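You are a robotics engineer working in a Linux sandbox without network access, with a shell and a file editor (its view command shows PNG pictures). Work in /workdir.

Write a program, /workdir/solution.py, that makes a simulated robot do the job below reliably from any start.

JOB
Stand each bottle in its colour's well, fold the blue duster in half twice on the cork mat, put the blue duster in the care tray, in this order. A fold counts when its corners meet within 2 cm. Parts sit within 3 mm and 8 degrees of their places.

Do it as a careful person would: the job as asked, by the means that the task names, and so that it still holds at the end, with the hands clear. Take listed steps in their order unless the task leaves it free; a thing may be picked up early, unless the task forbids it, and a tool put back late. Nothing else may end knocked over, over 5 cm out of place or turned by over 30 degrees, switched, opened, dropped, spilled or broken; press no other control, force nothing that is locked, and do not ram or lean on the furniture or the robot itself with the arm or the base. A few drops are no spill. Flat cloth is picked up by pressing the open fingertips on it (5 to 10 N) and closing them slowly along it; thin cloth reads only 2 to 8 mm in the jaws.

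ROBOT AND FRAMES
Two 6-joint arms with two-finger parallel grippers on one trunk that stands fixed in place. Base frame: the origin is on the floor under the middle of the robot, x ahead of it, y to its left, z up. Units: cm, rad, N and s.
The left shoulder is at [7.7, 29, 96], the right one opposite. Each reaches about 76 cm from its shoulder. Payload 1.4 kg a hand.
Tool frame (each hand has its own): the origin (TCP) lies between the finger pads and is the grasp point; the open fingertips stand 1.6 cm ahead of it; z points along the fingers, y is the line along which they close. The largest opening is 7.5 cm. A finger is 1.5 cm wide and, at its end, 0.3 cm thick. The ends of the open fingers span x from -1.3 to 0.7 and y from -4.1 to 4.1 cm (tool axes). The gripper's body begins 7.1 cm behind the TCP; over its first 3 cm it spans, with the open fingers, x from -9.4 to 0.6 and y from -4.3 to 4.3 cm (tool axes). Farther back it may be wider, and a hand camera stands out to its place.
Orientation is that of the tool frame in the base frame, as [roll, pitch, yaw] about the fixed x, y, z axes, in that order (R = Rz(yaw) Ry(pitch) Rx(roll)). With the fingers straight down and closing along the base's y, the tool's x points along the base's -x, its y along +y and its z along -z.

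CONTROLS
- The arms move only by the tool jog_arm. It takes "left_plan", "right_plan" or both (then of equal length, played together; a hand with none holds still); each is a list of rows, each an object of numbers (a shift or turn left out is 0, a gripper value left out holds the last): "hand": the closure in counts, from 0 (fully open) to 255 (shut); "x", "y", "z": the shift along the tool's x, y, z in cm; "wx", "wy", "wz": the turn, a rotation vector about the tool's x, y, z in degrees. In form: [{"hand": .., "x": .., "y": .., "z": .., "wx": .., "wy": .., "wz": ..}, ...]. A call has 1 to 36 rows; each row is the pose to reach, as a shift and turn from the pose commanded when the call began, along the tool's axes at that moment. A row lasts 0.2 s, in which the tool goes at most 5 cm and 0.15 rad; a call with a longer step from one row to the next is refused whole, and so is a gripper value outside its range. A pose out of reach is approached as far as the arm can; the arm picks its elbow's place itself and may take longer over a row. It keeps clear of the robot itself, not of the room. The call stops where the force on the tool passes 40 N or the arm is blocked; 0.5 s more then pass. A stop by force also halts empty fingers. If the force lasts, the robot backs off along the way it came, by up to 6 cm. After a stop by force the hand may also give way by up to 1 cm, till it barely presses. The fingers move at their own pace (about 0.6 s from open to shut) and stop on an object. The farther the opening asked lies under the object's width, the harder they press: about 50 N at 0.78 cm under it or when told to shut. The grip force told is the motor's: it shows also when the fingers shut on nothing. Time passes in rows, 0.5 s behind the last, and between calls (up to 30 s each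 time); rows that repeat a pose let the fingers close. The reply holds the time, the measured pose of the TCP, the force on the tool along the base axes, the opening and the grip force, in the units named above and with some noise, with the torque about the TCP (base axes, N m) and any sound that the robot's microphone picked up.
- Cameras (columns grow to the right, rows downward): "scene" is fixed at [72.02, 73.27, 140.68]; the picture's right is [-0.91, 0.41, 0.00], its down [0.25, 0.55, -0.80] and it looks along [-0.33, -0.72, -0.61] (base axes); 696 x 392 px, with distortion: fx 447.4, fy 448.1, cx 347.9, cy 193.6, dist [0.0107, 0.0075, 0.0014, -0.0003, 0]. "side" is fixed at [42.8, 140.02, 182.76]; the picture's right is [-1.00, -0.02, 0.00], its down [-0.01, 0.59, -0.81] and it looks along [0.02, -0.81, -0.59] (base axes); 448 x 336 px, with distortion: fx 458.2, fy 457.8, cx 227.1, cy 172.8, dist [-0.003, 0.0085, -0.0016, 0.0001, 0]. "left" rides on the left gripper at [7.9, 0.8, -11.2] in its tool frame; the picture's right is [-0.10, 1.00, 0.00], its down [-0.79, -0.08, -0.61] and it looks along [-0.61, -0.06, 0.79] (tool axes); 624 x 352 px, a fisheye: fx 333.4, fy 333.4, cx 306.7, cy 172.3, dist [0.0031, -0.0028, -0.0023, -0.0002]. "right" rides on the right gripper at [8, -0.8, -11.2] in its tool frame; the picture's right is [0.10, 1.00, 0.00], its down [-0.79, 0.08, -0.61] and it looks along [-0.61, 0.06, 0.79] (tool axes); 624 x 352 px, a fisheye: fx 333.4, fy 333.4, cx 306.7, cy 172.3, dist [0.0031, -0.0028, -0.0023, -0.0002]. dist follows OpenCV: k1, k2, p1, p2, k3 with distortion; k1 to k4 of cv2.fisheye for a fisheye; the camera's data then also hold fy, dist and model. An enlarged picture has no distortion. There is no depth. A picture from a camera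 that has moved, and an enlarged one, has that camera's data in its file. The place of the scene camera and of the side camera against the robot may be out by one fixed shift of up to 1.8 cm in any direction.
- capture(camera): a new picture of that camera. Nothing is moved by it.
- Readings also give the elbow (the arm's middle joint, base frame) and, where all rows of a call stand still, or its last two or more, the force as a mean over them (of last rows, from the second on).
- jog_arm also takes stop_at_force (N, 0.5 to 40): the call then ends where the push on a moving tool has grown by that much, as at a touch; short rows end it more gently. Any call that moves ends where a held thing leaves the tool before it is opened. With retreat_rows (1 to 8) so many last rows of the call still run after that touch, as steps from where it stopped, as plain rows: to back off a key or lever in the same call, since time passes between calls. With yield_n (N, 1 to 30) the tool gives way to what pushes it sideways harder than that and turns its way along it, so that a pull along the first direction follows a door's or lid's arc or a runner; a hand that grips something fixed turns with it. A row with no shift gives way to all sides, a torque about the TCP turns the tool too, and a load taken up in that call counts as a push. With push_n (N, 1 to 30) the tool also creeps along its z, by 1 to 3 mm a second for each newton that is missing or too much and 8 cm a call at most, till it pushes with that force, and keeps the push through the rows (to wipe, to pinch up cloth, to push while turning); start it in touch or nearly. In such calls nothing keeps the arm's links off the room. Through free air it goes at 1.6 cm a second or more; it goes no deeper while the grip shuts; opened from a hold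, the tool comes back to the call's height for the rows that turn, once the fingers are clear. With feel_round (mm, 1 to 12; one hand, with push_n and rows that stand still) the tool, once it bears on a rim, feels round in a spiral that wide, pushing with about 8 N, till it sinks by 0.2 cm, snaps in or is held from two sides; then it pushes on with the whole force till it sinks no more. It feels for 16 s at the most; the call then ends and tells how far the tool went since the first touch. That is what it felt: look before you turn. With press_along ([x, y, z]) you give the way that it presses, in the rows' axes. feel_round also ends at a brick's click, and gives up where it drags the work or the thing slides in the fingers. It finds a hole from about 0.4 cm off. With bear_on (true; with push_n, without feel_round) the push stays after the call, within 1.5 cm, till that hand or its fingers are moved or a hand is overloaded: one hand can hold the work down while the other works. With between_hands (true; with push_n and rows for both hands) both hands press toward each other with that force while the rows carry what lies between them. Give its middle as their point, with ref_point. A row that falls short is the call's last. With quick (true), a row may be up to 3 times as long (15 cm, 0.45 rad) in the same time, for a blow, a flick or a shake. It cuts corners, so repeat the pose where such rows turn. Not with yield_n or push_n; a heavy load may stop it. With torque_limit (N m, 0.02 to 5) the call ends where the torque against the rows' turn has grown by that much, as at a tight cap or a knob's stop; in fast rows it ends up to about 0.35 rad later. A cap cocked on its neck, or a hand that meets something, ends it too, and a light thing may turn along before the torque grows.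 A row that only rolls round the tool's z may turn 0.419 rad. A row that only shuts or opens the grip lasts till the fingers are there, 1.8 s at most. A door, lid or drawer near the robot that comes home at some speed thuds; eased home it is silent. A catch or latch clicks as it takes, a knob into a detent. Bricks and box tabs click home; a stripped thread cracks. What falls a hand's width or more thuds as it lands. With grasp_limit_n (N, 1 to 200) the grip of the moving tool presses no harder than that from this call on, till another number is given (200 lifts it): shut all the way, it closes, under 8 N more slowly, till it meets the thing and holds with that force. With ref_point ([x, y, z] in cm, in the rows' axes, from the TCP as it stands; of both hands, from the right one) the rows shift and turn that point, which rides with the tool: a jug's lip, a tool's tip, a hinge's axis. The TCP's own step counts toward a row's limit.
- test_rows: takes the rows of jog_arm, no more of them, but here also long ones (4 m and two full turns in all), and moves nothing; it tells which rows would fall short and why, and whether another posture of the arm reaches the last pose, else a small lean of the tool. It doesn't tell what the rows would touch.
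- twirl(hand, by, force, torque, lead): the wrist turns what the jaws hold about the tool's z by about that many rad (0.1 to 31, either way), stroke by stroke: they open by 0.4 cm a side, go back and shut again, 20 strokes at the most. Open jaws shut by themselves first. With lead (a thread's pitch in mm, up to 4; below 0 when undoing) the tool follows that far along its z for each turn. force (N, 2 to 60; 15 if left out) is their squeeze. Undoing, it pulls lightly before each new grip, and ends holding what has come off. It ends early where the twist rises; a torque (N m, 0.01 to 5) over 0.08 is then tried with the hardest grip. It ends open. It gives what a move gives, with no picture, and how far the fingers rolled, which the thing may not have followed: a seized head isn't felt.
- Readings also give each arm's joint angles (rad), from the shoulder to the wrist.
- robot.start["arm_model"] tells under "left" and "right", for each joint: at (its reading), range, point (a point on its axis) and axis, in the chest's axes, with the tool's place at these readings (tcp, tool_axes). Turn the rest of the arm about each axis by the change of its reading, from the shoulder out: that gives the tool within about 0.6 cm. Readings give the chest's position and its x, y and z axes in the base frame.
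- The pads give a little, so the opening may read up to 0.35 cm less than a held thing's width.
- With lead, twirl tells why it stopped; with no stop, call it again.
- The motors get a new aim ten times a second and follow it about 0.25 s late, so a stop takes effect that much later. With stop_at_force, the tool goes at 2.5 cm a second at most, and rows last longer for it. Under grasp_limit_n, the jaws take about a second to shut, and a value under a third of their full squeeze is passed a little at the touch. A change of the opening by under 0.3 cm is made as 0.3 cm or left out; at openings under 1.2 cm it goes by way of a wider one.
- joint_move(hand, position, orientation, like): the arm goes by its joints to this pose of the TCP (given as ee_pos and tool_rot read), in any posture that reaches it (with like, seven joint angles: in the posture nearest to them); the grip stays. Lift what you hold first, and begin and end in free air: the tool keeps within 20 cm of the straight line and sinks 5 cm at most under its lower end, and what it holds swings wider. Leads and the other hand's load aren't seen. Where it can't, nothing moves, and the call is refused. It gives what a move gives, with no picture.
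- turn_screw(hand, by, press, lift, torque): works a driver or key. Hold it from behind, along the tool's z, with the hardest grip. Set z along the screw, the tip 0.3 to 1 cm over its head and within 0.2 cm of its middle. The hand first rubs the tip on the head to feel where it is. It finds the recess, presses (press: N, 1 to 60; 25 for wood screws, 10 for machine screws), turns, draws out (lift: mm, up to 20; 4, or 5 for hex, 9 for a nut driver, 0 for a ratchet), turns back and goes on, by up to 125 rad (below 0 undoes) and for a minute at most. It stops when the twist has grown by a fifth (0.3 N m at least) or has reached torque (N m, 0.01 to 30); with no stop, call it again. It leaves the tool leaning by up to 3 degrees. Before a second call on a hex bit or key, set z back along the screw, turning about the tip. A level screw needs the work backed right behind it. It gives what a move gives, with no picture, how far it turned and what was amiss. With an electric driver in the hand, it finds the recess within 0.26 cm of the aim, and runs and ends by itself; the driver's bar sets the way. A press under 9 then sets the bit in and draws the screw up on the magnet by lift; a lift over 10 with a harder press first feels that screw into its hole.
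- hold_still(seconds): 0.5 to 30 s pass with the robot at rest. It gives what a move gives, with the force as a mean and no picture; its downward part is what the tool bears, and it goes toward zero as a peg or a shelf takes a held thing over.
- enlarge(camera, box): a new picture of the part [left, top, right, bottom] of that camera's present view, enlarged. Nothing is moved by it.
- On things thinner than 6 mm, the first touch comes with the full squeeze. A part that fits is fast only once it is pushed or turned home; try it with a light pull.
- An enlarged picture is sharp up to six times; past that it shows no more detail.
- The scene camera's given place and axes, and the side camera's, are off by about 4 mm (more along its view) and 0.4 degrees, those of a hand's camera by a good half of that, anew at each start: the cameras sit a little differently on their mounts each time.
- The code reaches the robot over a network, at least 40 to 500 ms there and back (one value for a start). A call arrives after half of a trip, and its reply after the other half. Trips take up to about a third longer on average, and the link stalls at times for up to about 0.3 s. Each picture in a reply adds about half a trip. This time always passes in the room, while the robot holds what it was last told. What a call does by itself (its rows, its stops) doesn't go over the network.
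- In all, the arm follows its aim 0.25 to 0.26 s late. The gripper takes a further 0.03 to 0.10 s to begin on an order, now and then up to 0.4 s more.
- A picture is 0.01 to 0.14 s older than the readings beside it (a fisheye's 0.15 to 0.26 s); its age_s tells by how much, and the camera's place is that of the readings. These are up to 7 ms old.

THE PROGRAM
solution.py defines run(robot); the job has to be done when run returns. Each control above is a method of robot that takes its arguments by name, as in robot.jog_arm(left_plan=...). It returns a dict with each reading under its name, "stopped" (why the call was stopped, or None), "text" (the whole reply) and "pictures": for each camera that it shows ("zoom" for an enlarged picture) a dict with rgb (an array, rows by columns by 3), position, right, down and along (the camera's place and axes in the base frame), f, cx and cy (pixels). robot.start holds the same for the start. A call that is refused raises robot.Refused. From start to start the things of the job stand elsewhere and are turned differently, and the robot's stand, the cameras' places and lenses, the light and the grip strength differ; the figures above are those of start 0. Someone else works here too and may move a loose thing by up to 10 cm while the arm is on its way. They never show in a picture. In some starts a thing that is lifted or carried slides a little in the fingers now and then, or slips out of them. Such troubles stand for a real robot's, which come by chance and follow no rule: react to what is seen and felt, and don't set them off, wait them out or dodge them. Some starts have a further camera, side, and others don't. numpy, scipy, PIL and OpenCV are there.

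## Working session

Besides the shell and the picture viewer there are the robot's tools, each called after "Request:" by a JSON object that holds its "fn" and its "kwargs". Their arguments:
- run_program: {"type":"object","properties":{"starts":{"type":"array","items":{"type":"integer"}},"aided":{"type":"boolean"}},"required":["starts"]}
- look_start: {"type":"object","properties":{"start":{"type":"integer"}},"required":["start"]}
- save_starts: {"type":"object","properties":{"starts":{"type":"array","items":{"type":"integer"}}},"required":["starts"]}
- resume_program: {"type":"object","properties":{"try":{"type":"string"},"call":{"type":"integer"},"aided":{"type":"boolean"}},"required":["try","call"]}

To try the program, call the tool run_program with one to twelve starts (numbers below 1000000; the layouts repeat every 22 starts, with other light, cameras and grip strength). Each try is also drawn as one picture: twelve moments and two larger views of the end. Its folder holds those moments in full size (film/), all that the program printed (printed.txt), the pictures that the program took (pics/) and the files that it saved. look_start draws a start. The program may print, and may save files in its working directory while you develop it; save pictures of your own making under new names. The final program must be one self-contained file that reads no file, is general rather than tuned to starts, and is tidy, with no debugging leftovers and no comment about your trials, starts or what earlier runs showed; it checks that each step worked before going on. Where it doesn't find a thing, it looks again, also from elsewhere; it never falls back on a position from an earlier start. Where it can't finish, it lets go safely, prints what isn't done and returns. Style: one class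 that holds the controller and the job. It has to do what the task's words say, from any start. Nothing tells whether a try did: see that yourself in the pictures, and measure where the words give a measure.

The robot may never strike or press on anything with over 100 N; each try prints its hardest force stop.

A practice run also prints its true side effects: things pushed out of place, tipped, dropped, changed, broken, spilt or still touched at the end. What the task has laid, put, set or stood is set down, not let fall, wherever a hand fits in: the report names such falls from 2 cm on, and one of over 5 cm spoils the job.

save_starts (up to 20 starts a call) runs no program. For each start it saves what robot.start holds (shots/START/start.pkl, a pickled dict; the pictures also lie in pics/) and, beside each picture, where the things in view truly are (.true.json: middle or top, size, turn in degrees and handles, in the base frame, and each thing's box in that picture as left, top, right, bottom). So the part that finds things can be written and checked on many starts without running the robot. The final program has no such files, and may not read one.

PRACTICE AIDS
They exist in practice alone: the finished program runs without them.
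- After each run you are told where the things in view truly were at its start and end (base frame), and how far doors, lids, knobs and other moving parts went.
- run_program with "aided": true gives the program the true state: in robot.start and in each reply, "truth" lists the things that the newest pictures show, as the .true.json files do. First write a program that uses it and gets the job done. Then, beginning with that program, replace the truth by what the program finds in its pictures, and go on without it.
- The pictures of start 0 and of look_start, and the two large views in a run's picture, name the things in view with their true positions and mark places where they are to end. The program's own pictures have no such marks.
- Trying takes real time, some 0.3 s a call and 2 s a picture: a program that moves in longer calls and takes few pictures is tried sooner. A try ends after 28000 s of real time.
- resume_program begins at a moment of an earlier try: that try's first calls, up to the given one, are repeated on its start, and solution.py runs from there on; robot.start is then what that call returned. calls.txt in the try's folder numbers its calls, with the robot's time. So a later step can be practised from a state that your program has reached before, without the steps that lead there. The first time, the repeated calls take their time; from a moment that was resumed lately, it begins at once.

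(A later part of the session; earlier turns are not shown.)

```bash
cd /workdir; cat src/40_bottles.py; sed -n '/def draw_even/,/def stow/p' bak/src_093/60_fold.py; grep -n "even" bak/src_093/60_fold.py
```

```text
    # ------------------------------------------------------------ bottles and wells

    def search_well(self, colour, views, centre, half, step):
        """The best match of a coloured ring at the tray's height, and how much of it shows."""
        grid = at_height(plane_grid(centre, half + 4, step), self.bench + TRAY_HEIGHT)
        radius = norm(plane_grid(np.zeros(2), 4, step))
        ring = (radius > RING_RADII[0]) & (radius < RING_RADII[1])
        around = ~ring & (radius > 1.2) & (radius < 3.6)
        template = (ring / ring.sum() - around / around.sum()).astype(np.float32)
        scores = [cv2.filter2D(shows_colour(sample(view.rgb, project(view, grid)), colour)
                               .astype(np.float32), -1, template) for view in views]
        best = np.argmax(sum(np.maximum(score, 0) for score in scores))
        return grid.reshape(-1, 3)[best], max(score.flat[best] for score in scores)

    def find_well(self, colour, views):
        """Look for a well's ring and note its place. Tells whether it was seen."""
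        place, score = self.search_well(colour, views, self.mat - [0, 20, 0], 45, 0.25)
        if score > 0.25:
            self.wells[colour] = self.search_well(colour, views, place, 0.5, 0.05)[0]
        return score > 0.25

    def search_fallen(self, colour, views, expected=None):
        """The foot and the axis of the best match of a lying bottle, and its scores. With an
        `expected` axis, only those near to it are tried."""
        grid = at_height(plane_grid(self.mat - [0, 20, 0], 45, 0.3), self.bench + 3)
        shares = sum(shows_colour(sample(view.rgb, project(view, grid)), colour) * 1.0 for view in views)
        label = self.ground(grid.reshape(-1, 3)[ndimage.uniform_filter(shares, 11).argmax()])
        matches = []
        angles = np.arange(0, 2 * np.pi, 0.15) if expected is None else bearing(expected) + np.linspace(-0.6, 0.6, 13)
        for axis in at_height(direction(angles).T, 0):
            feet = at_height(plane_grid(label - np.mean(LABEL_SPAN) * axis, 3, 0.3), label[2] + BOTTLE_RADIUS)
            matches.append((*match_bottle(colour, views, feet, axis), axis))
        return max(matches, key=lambda match: match[1].sum())

    def find_bottle(self, colour, views, expected=None):
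        """Look for a bottle and note where it stands or lies. Tells whether it was seen."""
        feet = at_height(plane_grid(self.mat - [0, 20, 0], 42, 0.3), self.bench + TRAY_FLOOR / 2)
        foot, scores = match_bottle(colour, views, feet, UP)
        self.lying.pop(colour, None)
        if colour in self.dropped:
            end, lying_scores, axis = self.search_fallen(colour, views, expected)
            self.note("fallen?", scores, lying_scores, foot, end, axis)
            if lying_scores.sum() > scores.sum() and lying_scores.max() > 0.45:
                end, axis, _ = fit_rims(colour, views, bottle_rim, end, axis, [0.6, 0.6, 0.2, 0.08])
                self.lying[colour] = end, unit(axis * [1, 1, 0])
                self.bottles.pop(colour, None)
                return True
        if scores.max() > 0.45:
            foot = at_height(foot, self.bench + TRAY_FLOOR) if colour in self.seated else self.ground(foot)
            self.bottles[colour] = fit_rims(colour, views, bottle_rim, foot, UP, [0.6, 0.6, 0.2, 1e-3])[0]
        return scores.max() > 0.45

    def find_tray(self, views):
        """Find the wells, by their rings or the bottles in them, and from these the tray.

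        Tells whether all were seen."""
        for colour in COLOURS:
            if not (self.find_bottle if colour in self.seated else self.find_well)(colour, views):
                return False
            if colour in self.seated:
                self.wells[colour] = at_height(self.bottles[colour], self.bench + TRAY_HEIGHT)
        rings = np.array(list(self.wells.values()))[:, :2]
        middle = rings.mean(0)
        if norm(rings - middle).max() > 9:
            return False
        away = across(np.linalg.svd(rings - middle)[2][0])
        away *= np.sign(away @ middle)
        self.tray = SimpleNamespace(middle=middle - WELLS_FROM_TRAY_MIDDLE * away,
                                    bed=middle - WELLS_FROM_TRAY_BED * away, yaw=bearing(away))
        return True

    def find_kit(self, views, held=None):
        """Find the tray and the bottles. Tells whether all were seen."""
        loose = [colour for colour in COLOURS if colour not in self.seated and colour != held]
        return self.find_tray(views) and all(self.find_bottle(colour, views) for colour in loose)

    def seek_kit(self):
        """Look for bottles and tray, from more and more places till all are found."""
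        for heading in (None, 0.3, -0.1, 0.7):
            if heading is not None:
                self.travel({"right": self.lookout("right", heading)}, FULL_OPENING)
            if norm(self.views["right"].tool[0] - self.reading("right")[0]) > 0.5:
                self.look("right")
            if self.find_kit([*map(self.look, self.fixed), self.views["right"]]):
                return
        raise Unfinished("a bottle or its well was not found")

    def room(self, pose, opening, colour):
        """Least gap between the right hand and all but one bottle, less for want of reach."""
        gap = self.clearance(*self.body("right", pose, opening), ignore=colour)
        return min(gap, 1.5) + 20 * min(self.margin("right", pose) - 0.12, 0)

    def best_hold(self, colour, foot, tilt):
        """The roomiest pose of this lean round a bottle standing at `foot`, and its merit."""
        point, options = foot + BOTTLE_GRASP_HEIGHT * UP, []
        for aside in (0, 0.2, -0.2, 0.4, -0.4, 0.65, -0.65, 1.0, -1.0):
            axes = tool_axes(self.outward("right", point) + aside, tilt)
            places = point, point + CARRY_HEIGHT * UP, point - STAND_OFF * axes[:, 2]
            room = min(self.room((place, axes), BOTTLE_OPENING, colour) for place in places)
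            options.append((room - 0.5 * abs(aside), (point, axes)))
        return max(options, key=lambda option: option[0])

    def plan_bottle(self, colour):
        """The best lean to take a bottle and to stand it in its well, and its merit."""
        feet = self.bottles[colour], at_height(self.wells[colour], self.bench + TRAY_FLOOR)
        steepest = FLATTEST_HOLD if self.past_rim(feet[0]) > 0 else 1.1
        return max((min(self.best_hold(colour, foot, tilt)[0] for foot in feet) - 0.4 * abs(tilt - 0.45)
                    - 0.5 * (tilt > FLATTEST_HOLD), tilt) for tilt in np.arange(0.05, steepest, 0.1))

    def take_bottle(self, colour, tilt):
        """Come up to a bottle, look again, and grip it. Tells whether it is held."""
        point, axes = self.best_hold(colour, self.bottles[colour], tilt)[1]
        self.travel({"right": (point - STAND_OFF * axes[:, 2], axes)}, BOTTLE_OPENING)
        expected, view = self.bottles[colour], self.look("right")
        self.find_bottle(colour, [view])
        found = self.bottles.get(colour, expected)
        if found is expected or norm(found - expected) > 1.5:
            self.stand_back(colour)
            return False
        point = self.ground(found) + BOTTLE_GRASP_HEIGHT * UP
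        if self.move({"right": [(point, axes)]}, speed=2.5) is None:
            self.settle({"right": (point, axes)}, 0.25)
            self.set_fingers(["right"], 0, grasp_limit_n=BOTTLE_GRIP)
            if self.holds_bottle():
                del self.bottles[colour]
                up = self.pose("right")[1][2]
                self.grip = -BOTTLE_GRASP_HEIGHT * up, up
                return True
        self.let_go_of_bottle()
        self.stand_back(colour)
        return False

    def stand_back(self, colour):
        """After a mishap with a bottle, go where the hand's camera overlooks the tray."""
        self.dropped.add(colour)
        self.travel({"right": self.overlook("right", self.tray.middle)}, FULL_OPENING)

    def holds_bottle(self):
        return abs(self.opening("right") - 2 * BOTTLE_RADIUS) < 0.6

    def let_go_of_bottle(self, opening=BOTTLE_OPENING - 0.5):
        self.set_fingers(["right"], opening)
        self.shift("right", -STAND_OFF * self.pose("right")[1][:, 2])

    def watch_bottle(self, colour):
        """Note how the held bottle sits in the fingers, as its foot and its axis in tool axes."""
        view, (position, axes), fits = self.look("right"), self.pose("right"), []
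        for slide in (0, 1.5, 3.0, 4.5):
            fits.append(fit_rims(colour, [view], bottle_rim,
                                 position + axes @ (self.grip[0] - slide * self.grip[1]),
                                 axes @ self.grip[1], [0.5, 0.5, 0.7, 0.06]))
            if fits[-1][2] > 0.7:
                break
        foot, axis, share = max(fits, key=lambda fit: fit[2])
        if share > 0.55:
            self.grip = (foot - position) @ axes, axis @ axes
        self.note("held", self.grip[0], axis, [fit[2] for fit in fits], self.slide())

    def slide(self):
        """How far the held bottle has slid down in the fingers."""
        return -self.grip[0] @ self.grip[1] - BOTTLE_GRASP_HEIGHT

    def bottle_path(self, goal):
        """Poses that take the held bottle to this one, round what stands in the way."""
        position, axes = self.pose("right")
        start, spin = at_height(position, goal[0][2]), turn_vector(axes.T @ goal[1])
        vias = at_height(plane_grid((start + goal[0]) / 2, 12, 4), start[2]).reshape(-1, 3)
        ways = [[via] for via in sorted(vias, key=lambda p: norm(p - start) + norm(p - goal[0]))]
        for way in ways + [[place + BOTTLE_HEIGHT * UP for place in (start, goal[0])]]:
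            places = np.array([start, *way, goal[0]])
            parts = np.r_[0, np.cumsum(norm(np.diff(places, axis=0)))] + 1e-6
            path = [(np.array([np.interp(part, parts, values) for values in places.T]),
                     axes @ turn(spin * part / parts[-1]))
                    for part in np.linspace(0, parts[-1], int(parts[-1] / 2.1) + 2)]
            if all(self.clearance(pose[0][None] - 2 * UP, BOTTLE_RADIUS) > 1.2
                   and self.room(pose, 2 * BOTTLE_RADIUS, None) > 0.3 for pose in path[2:-1]):
                break
        return path

    def carry_bottle(self, colour, goal):
        """Take the held bottle to a pose, low over the bench. Wherever it could catch on the tray,
        go in short legs and look before each whether it has slid; if it has slid far, stop where
        it can be stood. Tells whether it got there."""
        path = self.bottle_path(goal)
        risky = [abs(self.past_rim(position)) < BOTTLE_RADIUS + 1 for position, _ in path]
        stops = [0]
        for k in range(1, len(path)):
            if risky[k] and (len(stops) == 1 or k - stops[-1] > 1):
                stops.append(k)
        for first, last in zip(stops, stops[1:] + [len(path)]):
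            before = self.slide()
            if first:
                self.watch_bottle(colour)
                if self.slide() > LONGEST_SLIDE and not risky[first - 1]:
                    return False
            leg = path[first - (first > 0 and self.slide() > before + 0.5):last]
            self.move({"right": [(position + self.slide() * UP, axes) for position, axes in leg]})
            if not self.holds_bottle():
                return False
        return True

    def sight_well(self, colour):
        """The middle of the well's ring in the last picture of the held bottle, or None."""
        view, (position, axes) = self.views["right"], self.pose("right")
        girth = at_height(direction(np.arange(0, 2 * np.pi, 0.4)).T, 0) * (BOTTLE_RADIUS + 0.12)
        blank_out(view, np.array([position + axes @ (self.grip[0] + z * self.grip[1]) + girth
                                  for z in (0, CAP_SPAN[0])]))
        ring = self.search_well(colour, [view], self.wells[colour], 2.0, 0.1)[0]
        ring, _, share = fit_rims(colour, [view], ring_rim, ring, UP, [0.6, 0.6, 0.4, 1e-3])
        self.note("ring", ring, ring - self.wells[colour], share)
        return ring if share > 0.15 else None

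    def lower_bottle(self, ring):
        """Lower the held bottle into the ring, and up again if it meets the rim. Tells if it's in."""
        axes, grip = self.pose("right")[1], self.grip
        lean = np.cross(axes @ grip[1], UP)
        axes = turn(unit(lean) * max(norm(lean) - 0.025, 0)) @ axes

        def step_to(height):
            self.move({"right": [(ring + height * UP - axes @ grip[0], axes)]}, speed=0.7)
            position, turned = self.pose("right")
            self.note("step", height, position + turned @ grip[0] - ring)
            return position + turned @ grip[0] - ring

        off = step_to(1.4)
        for _ in range(6):
            if norm(off[:2]) < 0.15 and off[2] < 0.8 or norm(off[:2]) > 1:
                break
            off = step_to(max(min(off[2] - 0.4, 0.7), min(off[2], 0.3)))
        depth = TRAY_HEIGHT - TRAY_FLOOR
        if norm(off[:2]) < 0.5 and any(step_to(-1.0)[2] < -0.55 for _ in range(2)):
            if any(step_to(-depth - 0.1)[2] < 0.6 - depth for _ in range(2)):
                return True
        self.shift("right", (1.8 - off[2] + depth) * UP)
        return False

    def bring_bottle(self, colour, tilt, short):
        """Carry the held bottle to a place this far short of its well, and look at it there.

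        Tells whether it got there."""
        floor = at_height(self.wells[colour], self.bench + TRAY_FLOOR)
        point, axes = self.best_hold(colour, floor, tilt)[1]
        point = point + at_height(-short * direction(self.tray.yaw), CARRY_HEIGHT)
        if not self.carry_bottle(colour, (point, axes)):
            return False
        self.watch_bottle(colour)
        return True

    def seat_bottle(self, colour, tilt):
        """Carry the held bottle over the tray's floor, look whether the tray is still there, put
        the bottle in its well and let go. Where that fails, the bottle has slid, or the hand lies
        too flat to see the well, stand it on the tray's floor to be taken anew."""
        for attempt in range(4):
            if (not self.bring_bottle(colour, tilt, 12) or tilt > FLATTEST_HOLD
                    or self.slide() > LONGEST_SLIDE or attempt == 3):
                break
            self.find_kit([self.look(name) for name in self.fixed], colour)
            if not self.bring_bottle(colour, tilt, 0):
                break
            ring = self.sight_well(colour)
            if self.slide() <= LONGEST_SLIDE and ring is not None and self.lower_bottle(ring):
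                self.let_go_of_bottle()
                foot, axis, share = fit_rims(colour, [self.look("right")], bottle_rim,
                                             self.ground(ring), UP, [0.5, 0.5, 0.7, 0.01])
                self.note("seated", foot - self.ground(ring), axis, share)
                if share > 0.3 and norm(foot - self.ground(ring)) < 1.2:
                    self.seated.add(colour)
                    self.dropped.discard(colour)
                return
            if not self.holds_bottle():
                break
        if self.holds_bottle():
            self.set_bottle_down()
        self.let_go_of_bottle()
        self.stand_back(colour)

    def set_bottle_down(self):
        (position, axes), (foot, axis) = self.pose("right"), self.grip
        floor = self.ground(position + axes @ foot)
        axes = turn(np.cross(axes @ axis, UP)) @ axes
        for height in (1.2, -0.2):
            self.move({"right": [(floor + height * UP - axes @ foot, axes)]}, speed=1.0)

    def holds_on_fallen(self, colour):
        """Ways to grip a lying bottle by its body or its cap: their merits, the poses, and the
        widths that the fingers meet."""
        foot, axis = self.lying[colour]
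        side = np.cross(UP, axis)
        for (height, radius), along, aside, sense in itertools.product(
                ((7.0, BOTTLE_RADIUS), (CAP_MIDDLE, CAP_RADIUS)), (0.7, 0.4, 0, -0.4, -0.8),
                (0, 0.3, -0.3, 0.6, -0.6), (1, -1)):
            axes = turn(axis * aside) @ turn(side * along) @ np.c_[-sense * axis, sense * side, -UP]
            point = foot + height * axis - 0.7 * axes[:, 2]
            if radius == BOTTLE_RADIUS or along < 0.5:
                room = min(self.room((point - back * axes[:, 2], axes), 2 * radius + 1, None)
                           for back in (0, STAND_OFF))
                yield min(room, 0.6) - 0.3 * abs(aside) + 0.2 * radius, (point, axes), 2 * radius

    def plan_raising(self, colour):
        """The best hold on a lying bottle, its width, and the pose that then stands it on the
        tray's floor. Where none does, that pose lays it across the floor for a better hold."""
        foot, axis = self.lying[colour]
        ahead, options = at_height(direction(self.tray.yaw), 0), []
        frame, left = np.c_[axis, np.cross(UP, axis), UP], np.cross(UP, ahead)
        floors = [self.ground(self.tray.bed) + x * ahead + y * left for x, y in ((0, 0), (-2, 6), (-2, -6))]
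        ends = [(0, floor, turn(UP * spin) @ np.c_[UP, left, -ahead])
                for floor in floors for spin in np.arange(0, 2 * np.pi, 0.35)]
        ends += [(-0.8, floor - 5.4 * way + BOTTLE_RADIUS * UP, np.c_[way, np.cross(UP, way), UP])
                 for floor in floors[:1] for way in (left, -left)]
        for merit, (point, axes), width in sorted(self.holds_on_fallen(colour), key=lambda hold: -hold[0]):
            for bonus, end, turned in ends:
                if options and merit + bonus <= max(option[0] for option in options):
                    continue
                goal = end + turned @ frame.T @ (point - foot), turned @ frame.T @ axes
                room = min(self.room((place, goal[1]), width + 1, None) for place in (
                    goal[0], goal[0] + SWING_HEIGHT * UP, goal[0] - STAND_OFF * goal[1][:, 2]))
                options.append((merit + bonus + min(room - 0.4, 0), (point, axes), width, goal))
        return max(options, key=lambda option: option[0])

    def raise_bottle(self, colour):
        """Take a fallen bottle, turn it in the air and set it down in the tray."""
        merit, (point, axes), width, goal = self.plan_raising(colour)
        self.note("raising", merit, point, stance_of(axes), width, goal[0], stance_of(goal[1]))
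        self.travel({"right": (point - STAND_OFF * axes[:, 2], axes)}, BOTTLE_OPENING)
        foot, axis = self.lying[colour]
        if self.find_bottle(colour, [self.look("right")], axis) and colour in self.lying:
            (seen_foot, seen_axis), height = self.lying[colour], (point - foot) @ axis
            shift = seen_foot - foot + height * (seen_axis - axis)
            if norm(shift) < 2 and seen_axis @ axis > 0.95:
                point, axes = point + shift * [1, 1, 0], turn(np.cross(axis, seen_axis)) @ axes
                for back in (3.0, 0.0):
                    self.move({"right": [(point - back * axes[:, 2], axes)]}, 2.0, width + 1)
                    self.settle({"right": (point - back * axes[:, 2], axes)}, 0.25)
                self.set_fingers(["right"], 0, grasp_limit_n=BOTTLE_GRIP)
                if abs(self.opening("right") - width) < 0.6 and not self.shift("right", SWING_HEIGHT * UP):
                    if not self.travel({"right": (goal[0] + SWING_HEIGHT * UP, goal[1])}):
                        for height, speed in ((1.5, 3.0), (-0.2, 0.8)):
                            self.move({"right": [(goal[0] + height * UP, goal[1])]}, speed)
                self.let_go_of_bottle(width + 1.5)
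        self.stand_back(colour)

    def stand_bottles(self):
        for _ in range(24):
            self.seek_kit()
            self.seated |= {colour for colour, foot in self.bottles.items()
                            if norm(foot[:2] - self.wells[colour][:2]) < 1.2}
            if len(self.seated) == len(COLOURS):
                return
            if self.lying:
                self.raise_bottle(next(iter(self.lying)))
                continue
            plans = {colour: self.plan_bottle(colour) for colour in COLOURS if colour not in self.seated}
            colour = max(plans, key=lambda c: plans[c][0] - 0.02 * self.bottles[c][0])
            self.note("plans", plans)
            if self.take_bottle(colour, plans[colour][1]):
                self.seat_bottle(colour, plans[colour][1])
        raise Unfinished("a bottle could not be stood in its well")
    def draw_even(self, duster, box):
        """Draw the folded duster along the mat by the corner where its creases meet, which pulls
        the slack out of its layers."""
        self.travel({"right": self.lookout("right", -0.5)})
        if self.take_middle("left", duster, box):
            way = unit(box.ahead + box.left)
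            end = self.tip("left")[:2] - 12 * way
            self.sweep({"left": end}, way, self.v["even"], {"left": np.r_[0.6 * way, self.stance("left")[2]]})
            self.stage("laid3")
            self.release({"left": -1.2 * way}, 3.0)
            self.duster_place = end + 9 * way

    def take_middle(self, hand, duster, box):
        """Pinch the folded duster at the corner where its creases meet: all layers are joined there."""
        short, inward = shortfall(duster, box, (0, 0))
        spot = scoop(box.at(0, 0) + short * inward, inward, self.v["bite3"], self.v["bite3"] + 1.8, step=0.3)
        return self.try_pinch({hand: spot}, duster, 1.5)

    def stow(self, duster, box):
128:            uneven = self.halves_differ(hand, -side * box.left)
129:            self.nudges[hand] = self.v["nudge"] * np.sign(uneven) if abs(uneven) > 1.4 else 0.0
198:    def draw_even(self, duster, box):
205:            self.sweep({"left": end}, way, self.v["even"], {"left": np.r_[0.6 * way, self.stance("left")[2]]})
240:        folds, keeper, ironed, evened, relaid = 0, None, False, 0, 0
255:            elif folds == 2 and box.size.max() < 22 and evened < self.v["evens"]:
257:                evened += 1
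258:                self.draw_even(duster, box)
277:                folds, ironed, evened, relaid, keeper = 0, False, 0, 0, self.spread(duster, keeper)
```

```bash
cd /workdir; for d in runs/094_start{221,222,223,226,227,228,230,231} runs/093_start*; do awk -v n=$(basename $d) '/EXP survey1/{f=1; s=$0} f&&/^seen/{se=$0} f&&/tip off/{to=$0} f&&/^pressed/{p=$0} f&&/^BOX 1/{b=$0} /^BOX 1/{b=$0} f&&/PINCH nip/&&!/xx/{if(p!=""){np=$0}} f&&/^RIMS/{if(p!=""){print n; print "  " b; print "  " substr(s,1,110); print "  " se; print "  " substr(to,1,40), p, h; print "  " np, $0; p=""}} /HALVES/{h=$0}' $d/log.txt; done | cut -c1-170; grep -A3 "BOX 1 None None" runs/094_start230/log.txt | head -5; grep stances runs/094_start230/log.txt | tail -3
```

```text
094_start221
  BOX 1 None 1 [-15.87 -19.94] 0.00 [14.6 29.6] 1.01 [1.13 0.28 0.14 0.28]
  EXP survey1 ((-1.60, 9.40, 0.70), (-1.40, -19.60, 0.70), (-1.90, -19.80, 0.80), (-1.90, 8.40, 0.60)) d [ 0.5  
  seen left [0. 0.] 0.17 0.17 0.00
  tip off left [-0.07  0.05  0.95] [-0.  0 pressed left [ 0.26  0.1  -0.22] HALVES left 6.17 7.57 -1.40
  PINCH nip left 0.31 [-10.74  -4.56   1.12] [ 0. -0.  0.] RIMS 6.40 6.90 -0.50
094_start222
  BOX 1 None 1 [-13.64 -20.  ] 0.00 [14.2 29.8] 1.01 [0.71 0.42 0.42 0.28]
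  EXP survey1 ((0.30, 9.50, 0.10), (0.30, 9.20, 0.40), (0.40, -19.50, 0.60), (0.00, -19.80, 0.60)) d [ 0.3  0.5 
  seen left [0. 0.] 0.14 0.14 0.00
  tip off left [-0.11 -0.03  0.78] [-0. -0 pressed left [ 0.22 -0.25  0.2 ] HALVES left 7.37 6.70 0.67
  PINCH nip left 0.30 [-9.23 -4.63  1.09] [ 0. -0.  0.] RIMS 5.90 6.60 -0.70
094_start223
  BOX 1 None 1 [ -9.79 -19.72] 0.00 [14.6 29.6] 1.02 [0.57 0.85 0.28 0.28]
  EXP survey1 ((4.50, 9.90, 0.40), (4.60, 9.50, 0.40), (4.30, -19.30, 1.50), (4.70, -19.10, 0.10)) d [ 0.4  0.4 
  seen left [ 0.  -0.2] 0.31 0.32 0.02
  tip off left [-0.01 -0.03  1.  ] [ 0.01  pressed left [ 0.47 -0.41  0.25] HALVES left 6.77 6.00 0.77
  PINCH nip left 0.35 [-3.45 -4.71  0.96] [0. 0. 0.] RIMS 6.10 6.20 -0.10
094_start226
  BOX 1 None 1 [-10.03 -19.89] 1.86 [14.52 29.58] 1.00 [ 0.5   0.56  0.26 -0.12]
  EXP survey1 ((4.00, -19.30, 0.10), (4.20, -19.00, 0.90), (3.60, 10.20, 0.80), (3.60, 9.50, 0.60)) d [ 0.4  0.7
  seen left [0.2 0.2] 0.31 0.44 0.02
  tip off left [-0.02  0.16  0.91] [-0.    pressed left [0.6  0.   0.16] HALVES left 5.07 7.17 -2.10
  PINCH nip left 0.35 [-3.96 -3.89  1.41] [ 0.   -0.    1.86] RIMS 4.30 7.40 -3.10
094_start227
  BOX 1 None 1 [-10.97 -19.92] 2.54 [14.26 29.54] 1.01 [0.4  0.72 0.31 0.21]
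  EXP survey1 ((1.90, 10.00, 0.10), (2.00, 10.20, 0.70), (2.70, -19.20, 0.80), (2.20, -19.50, 0.10)) d [ 0.2  0.
  seen left [0. 0.] 0.20 0.20 0.01
  tip off left [-0.03 -0.07  0.81] [-0.01  pressed left [ 0.16 -0.16  0.24] HALVES left 6.90 6.67 0.23
  PINCH nip left 0.40 [-6.57 -4.61  1.1 ] [ 0.   -0.    2.54] RIMS 6.00 7.20 -1.20
094_start228
  BOX 1 None 1 [-16.08 -20.12] 0.00 [14.4 29.8] 1.00 [ 1.41  0.57  0.42 -0.14]
  EXP survey1 ((-2.10, -19.80, 0.10), (-2.20, -20.10, 0.20), (-1.70, 8.80, 1.80), (-2.80, 8.60, 0.90)) d [ 0.3  
  seen left [0. 0.] 0.16 0.16 0.00
  tip off left [0.04 0.02 0.86] [-0. -0. - pressed left [ 0.5  -0.27 -0.15] HALVES left 5.67 6.93 -1.27
  PINCH nip left 0.32 [-11.51  -4.48   1.16] [ 0. -0.  0.] RIMS 5.60 6.20 -0.60
094_start230
  BOX 1 None 1 [ -5.81 -19.75] 2.05 [14.46 29.61] 1.00 [0.38 0.61 0.22 0.38]
  EXP survey1 ((7.90, -19.40, 0.10), (8.20, -19.20, 0.30), (7.60, 10.40, 0.70), (7.60, 9.90, 0.10)) d [ 0.4  0.5
  seen left [0.2 0.2] 0.59 0.68 0.05
  tip off left [0.   0.04 0.84] [ 0.   -0. pressed left [ 0.54 -0.17  0.04] HALVES left 5.93 8.20 -2.27
  PINCH nip left 0.29 [-1.2  -4.27  1.04] [0.   0.   2.05] RIMS 5.80 8.30 -2.50
094_start231
  BOX 1 None 1 [-14.48 -20.1 ] 0.00 [14.2 29.8] 1.02 [ 0.57  0.57  0.28 -0.  ]
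  EXP survey1 ((-0.20, 9.40, 0.10), (-0.40, 9.50, 0.90), (-0.40, -18.90, 1.80), (-0.90, -19.00, 1.20)) d [ 0.2  
  seen left [0. 0.] 0.12 0.12 0.00
  tip off left [-0.01 -0.    1.06] [ 0. -0 pressed left [ 0.23 -0.14  0.29] HALVES left 6.77 7.43 -0.67
  PINCH nip left 0.35 [-9.72 -4.74  1.72] [0. 0. 0.] RIMS 7.10 7.10 0.00
093_start198
  BOX 1 None 1 [-15.29 -19.87] 0.00 [14.2 29.8] 1.02 [0.71 0.14 0.42 0.14]
  EXP survey1 ((-1.80, 10.00, 0.10), (-1.90, 9.70, 1.20), (-1.00, -19.60, 0.90), (-1.70, -19.10, 0.80)) d [ 0.3 
  seen left [0. 0.] 0.21 0.21 0.00
  tip off left [0.09 0.08 0.91] [0. 0. 0.] pressed left [ 0.46  0.02 -0.06] HALVES left 7.30 6.47 0.83
  PINCH nip left 0.33 [-10.39  -4.56   1.02] [ 0. -0.  0.] RIMS 6.10 6.90 -0.80
093_start199
  BOX 1 None 1 [-13.75 -20.6 ] 1.76 [15.23 30.1 ] 0.97 [0.69 1.73 0.79 0.6 ]
  EXP survey1 ((0.00, 9.90, 0.10), (0.30, -19.30, 0.10), (-5.60, -21.80, 0.00), (0.20, 7.20, 0.10)) d [ 2.7  6.4
  seen left [0. 0.] 0.08 0.08 0.00
  tip off left [-0.14 -0.13  0.86] [-0.    pressed left [ 0.06 -0.32  0.89] HALVES left 7.17 7.37 -0.20
  PINCH nip left 0.85 [-9.26 -5.3   1.11] [-0.    0.    1.76] RIMS 7.00 7.40 -0.40
093_start200
  BOX 1 None 1 [-15.85 -19.91] -0.94 [14.76 29.97] 1.01 [0.37 0.27 0.46 0.59]
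  EXP survey1 ((-0.60, 9.80, 0.10), (-0.60, 9.00, 0.30), (-1.40, -19.80, 0.60), (-1.30, -19.50, 0.10)) d [ 0.3  
  seen left [0. 0.] 0.09 0.09 0.00
  tip off left [-0.1  -0.05  0.87] [-0.    pressed left [ 0.41 -0.45  0.13] HALVES left 8.03 6.20 1.83
  PINCH nip left 0.88 [-10.72  -5.06   0.87] [ 0.    0.   -0.94] RIMS 7.90 6.20 1.70
093_start202
  BOX 1 None 1 [-17.05 -19.64] -3.47 [14.62 29.54] 1.00 [0.48 0.88 0.34 0.18]
  EXP survey1 ((-1.00, 8.80, 0.10), (-0.80, 9.00, 0.20), (-2.60, -20.50, 1.00), (-3.10, -20.30, 0.60)) d [ 0.3  
  seen left [0.2 0. ] 0.23 0.25 0.00
  tip off left [ 0.25 -0.11  0.97] [ 0.01  pressed left [ 1.27 -0.55  0.46] HALVES left 7.73 6.47 1.27
  PINCH nip left 0.34 [-11.02  -5.25   1.41] [-0.   -0.   -3.47] RIMS 8.10 4.50 3.60
093_start203
  BOX 1 None 1 [-14.17 -19.88] 0.00 [14.4 29.6] 1.01 [ 0.14  0.57  0.28 -0.  ]
  EXP survey1 ((-0.20, -19.10, 1.10), (0.50, 9.80, 0.30), (0.10, 9.60, 0.10), (-0.10, -19.80, 0.20)) d [ 0.4  0.
  seen left [0. 0.] 0.33 0.33 0.02
  tip off left [-0.1  -0.07  0.91] [-0.  0 pressed left [ 0.39 -0.6  -0.39] HALVES left 7.87 6.23 1.63
  PINCH nip left 0.32 [-9.16 -4.95  0.89] [0. 0. 0.] RIMS 8.00 5.90 2.10
093_start203
  BOX 1 None 1 [-14.64 -19.57] -2.08 [14.72 29.75] 1.01 [0.3  0.32 0.31 0.24]
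  EXP survey1 ((-0.60, -19.40, 1.00), (0.70, 9.80, 0.30), (1.10, 9.70, 0.10), (0.00, -20.10, 0.20)) d [ 0.4  0.9
  seen left [0. 0.] 0.36 0.36 0.04
  tip off left [-0.05 -0.02  0.89] [-0.    pressed left [ 0.41 -0.28 -0.2 ] HALVES left 6.53 7.83 -1.30
  PINCH nip left 0.32 [-9.15 -4.22  0.98] [ 0.    0.   -2.08] RIMS 6.00 8.20 -2.20
093_start203
  BOX 1 None 1 [-14.62 -20.23] -0.43 [14.65 29.82] 1.01 [0.26 0.6  0.35 0.29]
  EXP survey1 ((-2.40, -19.90, 1.00), (-1.10, 9.30, 0.30), (0.50, 9.60, 0.10), (0.00, -20.20, 0.20)) d [ 1.6  2.
  seen left [0. 0.] 0.29 0.29 0.03
  tip off left [-0.03  0.17  0.97] [-0.    pressed left [ 0.53 -0.19 -0.16] HALVES left 7.97 6.90 1.07
  PINCH nip left 0.22 [-9.53 -5.68  0.98] [ 0.    0.   -0.43] RIMS 8.00 7.20 0.80
093_start204
  BOX 1 None 1 [ -9.1  -19.47] 0.00 [14.4 29.8] 1.00 [0.71 0.57 0.42 0.14]
  EXP survey1 ((4.60, 10.30, 0.10), (4.80, 10.30, 0.50), (5.50, -19.10, 0.20), (5.20, -18.60, 0.10)) d [ 0.2  0.
  seen left [0. 0.] 0.45 0.45 0.04
  tip off left [-0.06 -0.06  0.9 ] [ 0. -0 pressed left [ 0.32 -0.06 -0.02] HALVES left 6.40 7.50 -1.10
  PINCH nip left 0.32 [-3.95 -4.36  1.19] [ 0. -0.  0.] RIMS 6.00 6.00 0.00
093_start205
  BOX 1 None 1 [ -8.38 -20.14] 2.39 [14.55 29.61] 1.00 [0.46 1.08 0.02 0.31]
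  EXP survey1 ((5.00, 10.00, 0.90), (4.80, 9.70, 0.10), (5.00, -19.70, 0.10), (5.20, -19.00, 0.10)) d [ 0.4  0.7
  seen left [0.  0.2] 0.28 0.28 0.03
  tip off left [0.01 0.04 1.  ] [ 0.   -0. pressed left [0.11 0.15 0.16] HALVES left 5.90 8.30 -2.40
  PINCH nip left 0.37 [-4.15 -3.48  1.02] [ 0.   -0.    2.39] RIMS 4.70 8.80 -4.10
093_start205
  BOX 1 None 1 [ -9.39 -19.59] 0.56 [14.7  29.58] 1.01 [0.29 0.54 0.17 0.64]
  EXP survey1 ((5.00, 10.30, 0.80), (5.00, 10.10, 0.20), (5.00, -19.40, 0.10), (5.10, -18.70, 0.20)) d [ 0.2  0.
  seen left [0.2 0. ] 0.32 0.34 0.02
  tip off left [ 0.08 -0.04  0.96] [ 0.01  pressed left [ 0.52 -0.26  0.16] HALVES left 7.77 6.57 1.20
  PINCH nip left 0.65 [-4.59 -5.12  1.05] [-0.    0.    0.56] RIMS 7.40 6.90 0.50
093_start206
  BOX 1 None 1 [-16.25 -19.83] -1.91 [14.55 29.54] 1.00 [1.12 0.5  0.29 0.4 ]
  EXP survey1 ((-2.00, -20.10, 0.10), (-2.20, -20.50, 0.20), (-0.90, 8.70, 1.80), (-2.30, 8.10, 0.90)) d [ 0.4  
  seen left [0. 0.] 0.36 0.36 0.02
  tip off left [-0.05  0.02  0.86] [ 0.    pressed left [ 0.24 -0.27 -0.07] HALVES left 6.63 6.73 -0.10
  PINCH nip left 0.36 [-10.83  -4.96   0.92] [ 0.    0.   -1.91] RIMS 6.10 6.90 -0.80
093_start206
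  BOX 1 None 1 [-15.62 -19.68] 0.00 [14.6 30. ] 1.00 [1.56 0.57 0.57 0.71]
  EXP survey1 ((-1.40, -19.70, 0.10), (-1.30, -18.30, 0.30), (-4.00, 11.20, 0.50), (-1.90, 9.10, 1.00)) d [ 1.4 
  seen left [0. 0.] 0.31 0.31 0.02
  tip off left [0.01 0.05 0.73] [-0.01  0. pressed left [ 0.42 -0.24  0.  ] HALVES left 7.23 7.73 -0.50
  PINCH nip left 0.29 [-10.78  -3.78   1.12] [ 0. -0.  0.] RIMS 5.90 7.20 -1.30
093_start207
  BOX 1 None 1 [-15.73 -20.06] 0.00 [14.4 30. ] 1.01 [ 0.57  0.42  0.57 -0.  ]
  EXP survey1 ((-1.60, 9.80, 0.10), (-1.50, 9.50, 0.20), (-1.30, -20.00, 0.20), (-1.70, -19.40, 0.10)) d [ 0.3  
  seen left [0.2 0. ] 0.09 0.13 0.00
  tip off left [ 0.08 -0.03  0.92] [0. 0.  pressed left [ 1.06 -0.5   0.53] HALVES left 7.47 5.90 1.57
  PINCH nip left 0.37 [-10.72  -5.09   0.99] [0. 0. 0.] RIMS 7.40 4.60 2.80
093_start207
  BOX 1 None 1 [-15.43 -19.66] 0.00 [14.5 29.8] 1.01 [0.42 0.28 0.64 0.21]
  EXP survey1 ((-1.20, 10.30, 0.10), (-1.30, 10.10, 0.30), (-0.80, -19.40, 0.40), (-1.00, -19.20, 0.20)) d [ 0.2
  seen left [0. 0.] 0.10 0.10 0.00
  tip off left [-0.05 -0.01  0.93] [ 0. -0 pressed left [ 0.32 -0.15  0.2 ] HALVES left 6.30 7.70 -1.40
  PINCH nip left 0.30 [-10.51  -4.     0.99] [ 0. -0.  0.] RIMS 6.60 7.40 -0.80
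093_start208
  BOX 1 None 1 [ -4.55 -20.02] 0.00 [14.6 29.6] 1.00 [0.57 0.57 0.14 0.28]
  EXP survey1 ((9.60, -19.80, 0.10), (9.80, -19.90, 0.20), (10.00, 9.70, 0.70), (9.70, 9.60, 0.50)) d [ 0.2  0.3
  seen left [0.2 0.2] 0.38 0.48 0.04
  tip off left [0.06 0.05 0.88] [ 0. -0. - pressed left [ 0.88 -0.15  0.13] HALVES left 7.27 6.40 0.87
  PINCH nip left 0.33 [ 0.38 -4.82  0.99] [0. 0. 0.] RIMS 6.30 6.30 0.00
093_start219
  BOX 1 None 1 [-15.5  -19.71] 0.92 [14.55 29.38] 0.99 [0.9  1.18 0.06 0.29]
  EXP survey1 ((-2.10, -19.60, 0.10), (-2.80, -17.90, 0.30), (-1.50, 9.60, 1.70), (-1.70, 9.50, 0.90)) d [ 0.2  
  seen left [0.  0.2] 0.25 0.25 0.00
  tip off left [-0.15  0.05  0.75] [-0.01  pressed left [ 0.25 -0.11  0.18] HALVES left 7.17 7.10 0.07
  PINCH nip left 0.38 [-10.75  -4.51   1.18] [3.06 0.25 4.71] RIMS 6.30 6.30 0.00
BOX 1 None None [ -8.12 -17.59] 0.00 [14.8 23.8] 0.99 [0.28 0.71 0.71 0.42]
  #175 enlarge scene
STAGE survey1 175 [-16.2   3.4  27.6] [-16.1 -44.7  21.1]
EXP survey1 ((5.90, -17.80, 0.10), (5.70, -17.40, 0.30), (6.20, 6.50, 0.50), (5.70, 7.10, 0.10)) d [ 0.4  0.8 23.9 24.3 24.5 24.9] 3D [ 0.9 24.9]
--
stances {left: [ -0. -17. -91.], right: [-0. -0. 89.]} 0.01 -90.60 89.40
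stances {right: [  6.  -6. -46.]} 0.01 -45.82
stances {right: [  5.  -7. -45.], left: [ 0.  0. 49.]} 0.00 49.26
```

```bash
cd /workdir; grep -n "^seen\|^BOX\|^MAP" runs/094_start230/log.txt | tail -22 | cut -c1-140; cd dev; ls; sed -n 1,60p mock.py
```

```text
141:BOX 0 None 0 [ -9.85 -18.95] 1.36 [29.34 29.3 ] 1.00 [0.5  0.44 0.13 0.21]
156:seen left [0.  0.2] 0.06 0.08 0.00
167:seen right [ 0.2 -0.4] 0.16 0.43 0.00
212:MAP 144 area 429.44 hidden 0.00
214:BOX 1 None 1 [ -5.81 -19.75] 2.05 [14.46 29.61] 1.00 [0.38 0.61 0.22 0.38]
221:seen left [0.2 0.2] 0.59 0.68 0.05
262:MAP 174 area 350.00 hidden 0.00
264:BOX 1 None None [ -8.12 -17.59] 0.00 [14.8 23.8] 0.99 [0.28 0.71 0.71 0.42]
271:seen left [0. 0.] 0.03 0.03 0.04
282:seen right [0.2 0. ] 0.06 0.15 0.09
288:MAP 191 area 350.04 hidden 0.00
290:BOX 1 None None [ -8.23 -17.62] 0.00 [15. 24.] 0.97 [0.57 0.71 0.85 0.57]
297:seen left [0. 0.] 0.04 0.04 0.03
308:seen right [0.2 0. ] 0.03 0.12 0.09
314:MAP 208 area 350.16 hidden 0.00
316:BOX 1 None None [ -8.23 -17.53] -0.60 [14.84 24.  ] 0.98 [0.57 0.62 0.75 0.51]
325:seen left [0. 0.] 0.02 0.02 0.04
336:seen right [0.2 0. ] 0.07 0.19 0.09
342:MAP 227 area 349.40 hidden 0.00
344:BOX 1 None None [ -8.21 -17.51] 0.00 [15.  23.9] 0.97 [0.57 0.77 0.85 0.49]
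353:seen right [ 0.4 -0.2] 0.04 0.19 0.00
366:seen left [0. 0.] 0.04 0.04 0.00
__pycache__
armchk.py
armfit.npy
armfit.pkl
armfit.py
armfit2.py
armfit3.py
b.py
build.sh
callpics.py
chk.py
cp.py
crop.py
ctl.py
curls.py
dg.py
drift.py
e1.py
e2.py
e3.py
e4.py
e5.py
edges.py
elbow.py
ex.py
ex2.py
exp.py
fc.py
feet.py
geo2.py
grips.py
harness.py
job.py
kin.py
kit.py
maps.py
miss.py
mock.py
multi.py
pics.py
ps.py
r.py
replay.py
shorts.py
sm.sh
snap.py
st2.py
stows.py
sum.py
t.py
tools.py
top.py
tops.py
tray.py
why.py
"""Dry run of the duster steps on an ideal robot, with synthetic maps."""
from harness import *
import glob
class Fake:
    def __init__(s,st): s.st=dict(st); s.f=open('/tmp/mock.log','w'); s.n=0; s.truth={}; s.t=0; s.calls=[]
    def jog_arm(s,**k):
        s.n+=1; rows=0
        for h in HANDS:
            if h+'_plan' in k:
                P=k[h+'_plan']; rows=len(P); r=P[-1]; R=Rotation.from_euler('xyz',s.st[h+'_tool_rot']).as_matrix()
                d=np.array([r['x'],r['y'],r['z']])
                if 'stop_at_force' in k: d=d*0.11
                s.st[h+'_ee_pos']=(np.array(s.st[h+'_ee_pos'])+R@d).tolist()
                s.st[h+'_tool_rot']=Rotation.from_matrix(R@turn(np.radians([r['wx'],r['wy'],r['wz']]))).as_euler('xyz').tolist()
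                if 'hand' in r: s.st[h+'_gripper_width']=max(.3,7.5*(1-r['hand']/255))
        s.t+=.2*rows+.7; s.st=dict(s.st,stopped=None,text=''); return s.st
    def hold_still(s,seconds): s.t+=seconds; return s.st
class M(Dev):
    def look(s,n): return s.views[n]
    def look_closer(s,n,p): return s.views[n]
    def shift_seen(s,*a): return np.zeros(2)
    def rim_seen(s,*a): return 4.
    def save(s): pass
    def peek(s,*a): pass
    def short(s,*a): pass
    def planned(s,*a): pass
    def find_tray(s,*a): return True
    def stage(s,n,*a,**k): n.startswith(('surv','tray','pinched1','pinched3','iron','laid0','ridge','walk')) or print('  ',n,round(s.robot.t),*[(s.tip(h)-s.mat).round(1) for h in HANDS],*[np.degrees(s.stance(h)).round() for h in HANDS])
    def move(s,paths,*a,**k):
        w=min(s.margin(h,p) for h in paths for p in paths[h]); n=len(next(iter(paths.values())))
        g=min(s.gaps({h:paths[h][i] for h in paths}).min() for i in range(n))
        if w<0.04 or g<2: print('     tight: margin %.2f gap %.1f'%(w,g),[f.name for f in traceback.extract_stack()[-5:-1]])
        return super().move(paths,*a,**k)
    def note(s,*v):
        if v[0] in('stances','EXP stroke tip') and (len(v)==3 or v[2]>.3): print('      ',*[fmt(x) for x in v])
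    def look_at_duster(s,hands):
        g=plane_grid(s.duster_place,34,.2); w=s.work_place(); P=s.script.pop(0)
        if len(P)==3: P=rectangle(s.duster_place,0,np.array(P[:2]))-w
        if len(P)==2: c,size=P; P=np.array(c)+(SQUARE+.5)*size
        mask=cv2.fillPoly(np.zeros(g.shape[:2],np.uint8),[((np.array(P)+w-g[0,0])/.2).round().astype(np.int32)],1)>0
        return make_map(g,mask,mask&False,[])
def dry(v,ck='018_start4',mat=None):
    j=restore(M,sorted(glob.glob(f'/workdir/runs/{ck}/ck*'),key=lambda f:int(f.split('ck')[-1][:-4]))[0]); j.robot=Fake(j.state); j.v=v; j.rounds=12; j.nudges=dict.fromkeys(HANDS,0.)
    if mat is not None:
        d=np.array(mat)-j.mat[:2]; j.mat[:2]+=d; j.tray.bed+=d; j.tray.middle+=d; j.duster_place=j.mat[:2].copy()
        for b in j.bottles.values(): b[:2]+=d
    tb=j.tray.bed-j.work_place()
    j.holds_corner=False; j.strip_nudge=0; j.script=[((0,0),(29.4,29.4)),(14.4,25.4,0),(14.4,29.4,0),(14.7,14.7,0),(14.7,14.7,0),(14.7,14.7,0),(14.7,14.7,0),(tb-7.5,(14.7,14.7))]
    t=time.time(); j.fold_and_stow_duster(); print('sim',round(j.robot.t),'cpu %.1f'%(time.time()-t))
if __name__=='__main__':
    from b import BASE
    for m in eval(sys.argv[1]): print('MAT',m); dry(dict(BASE,until=1e9,**eval(sys.argv[2])),'053_start11',m)
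```

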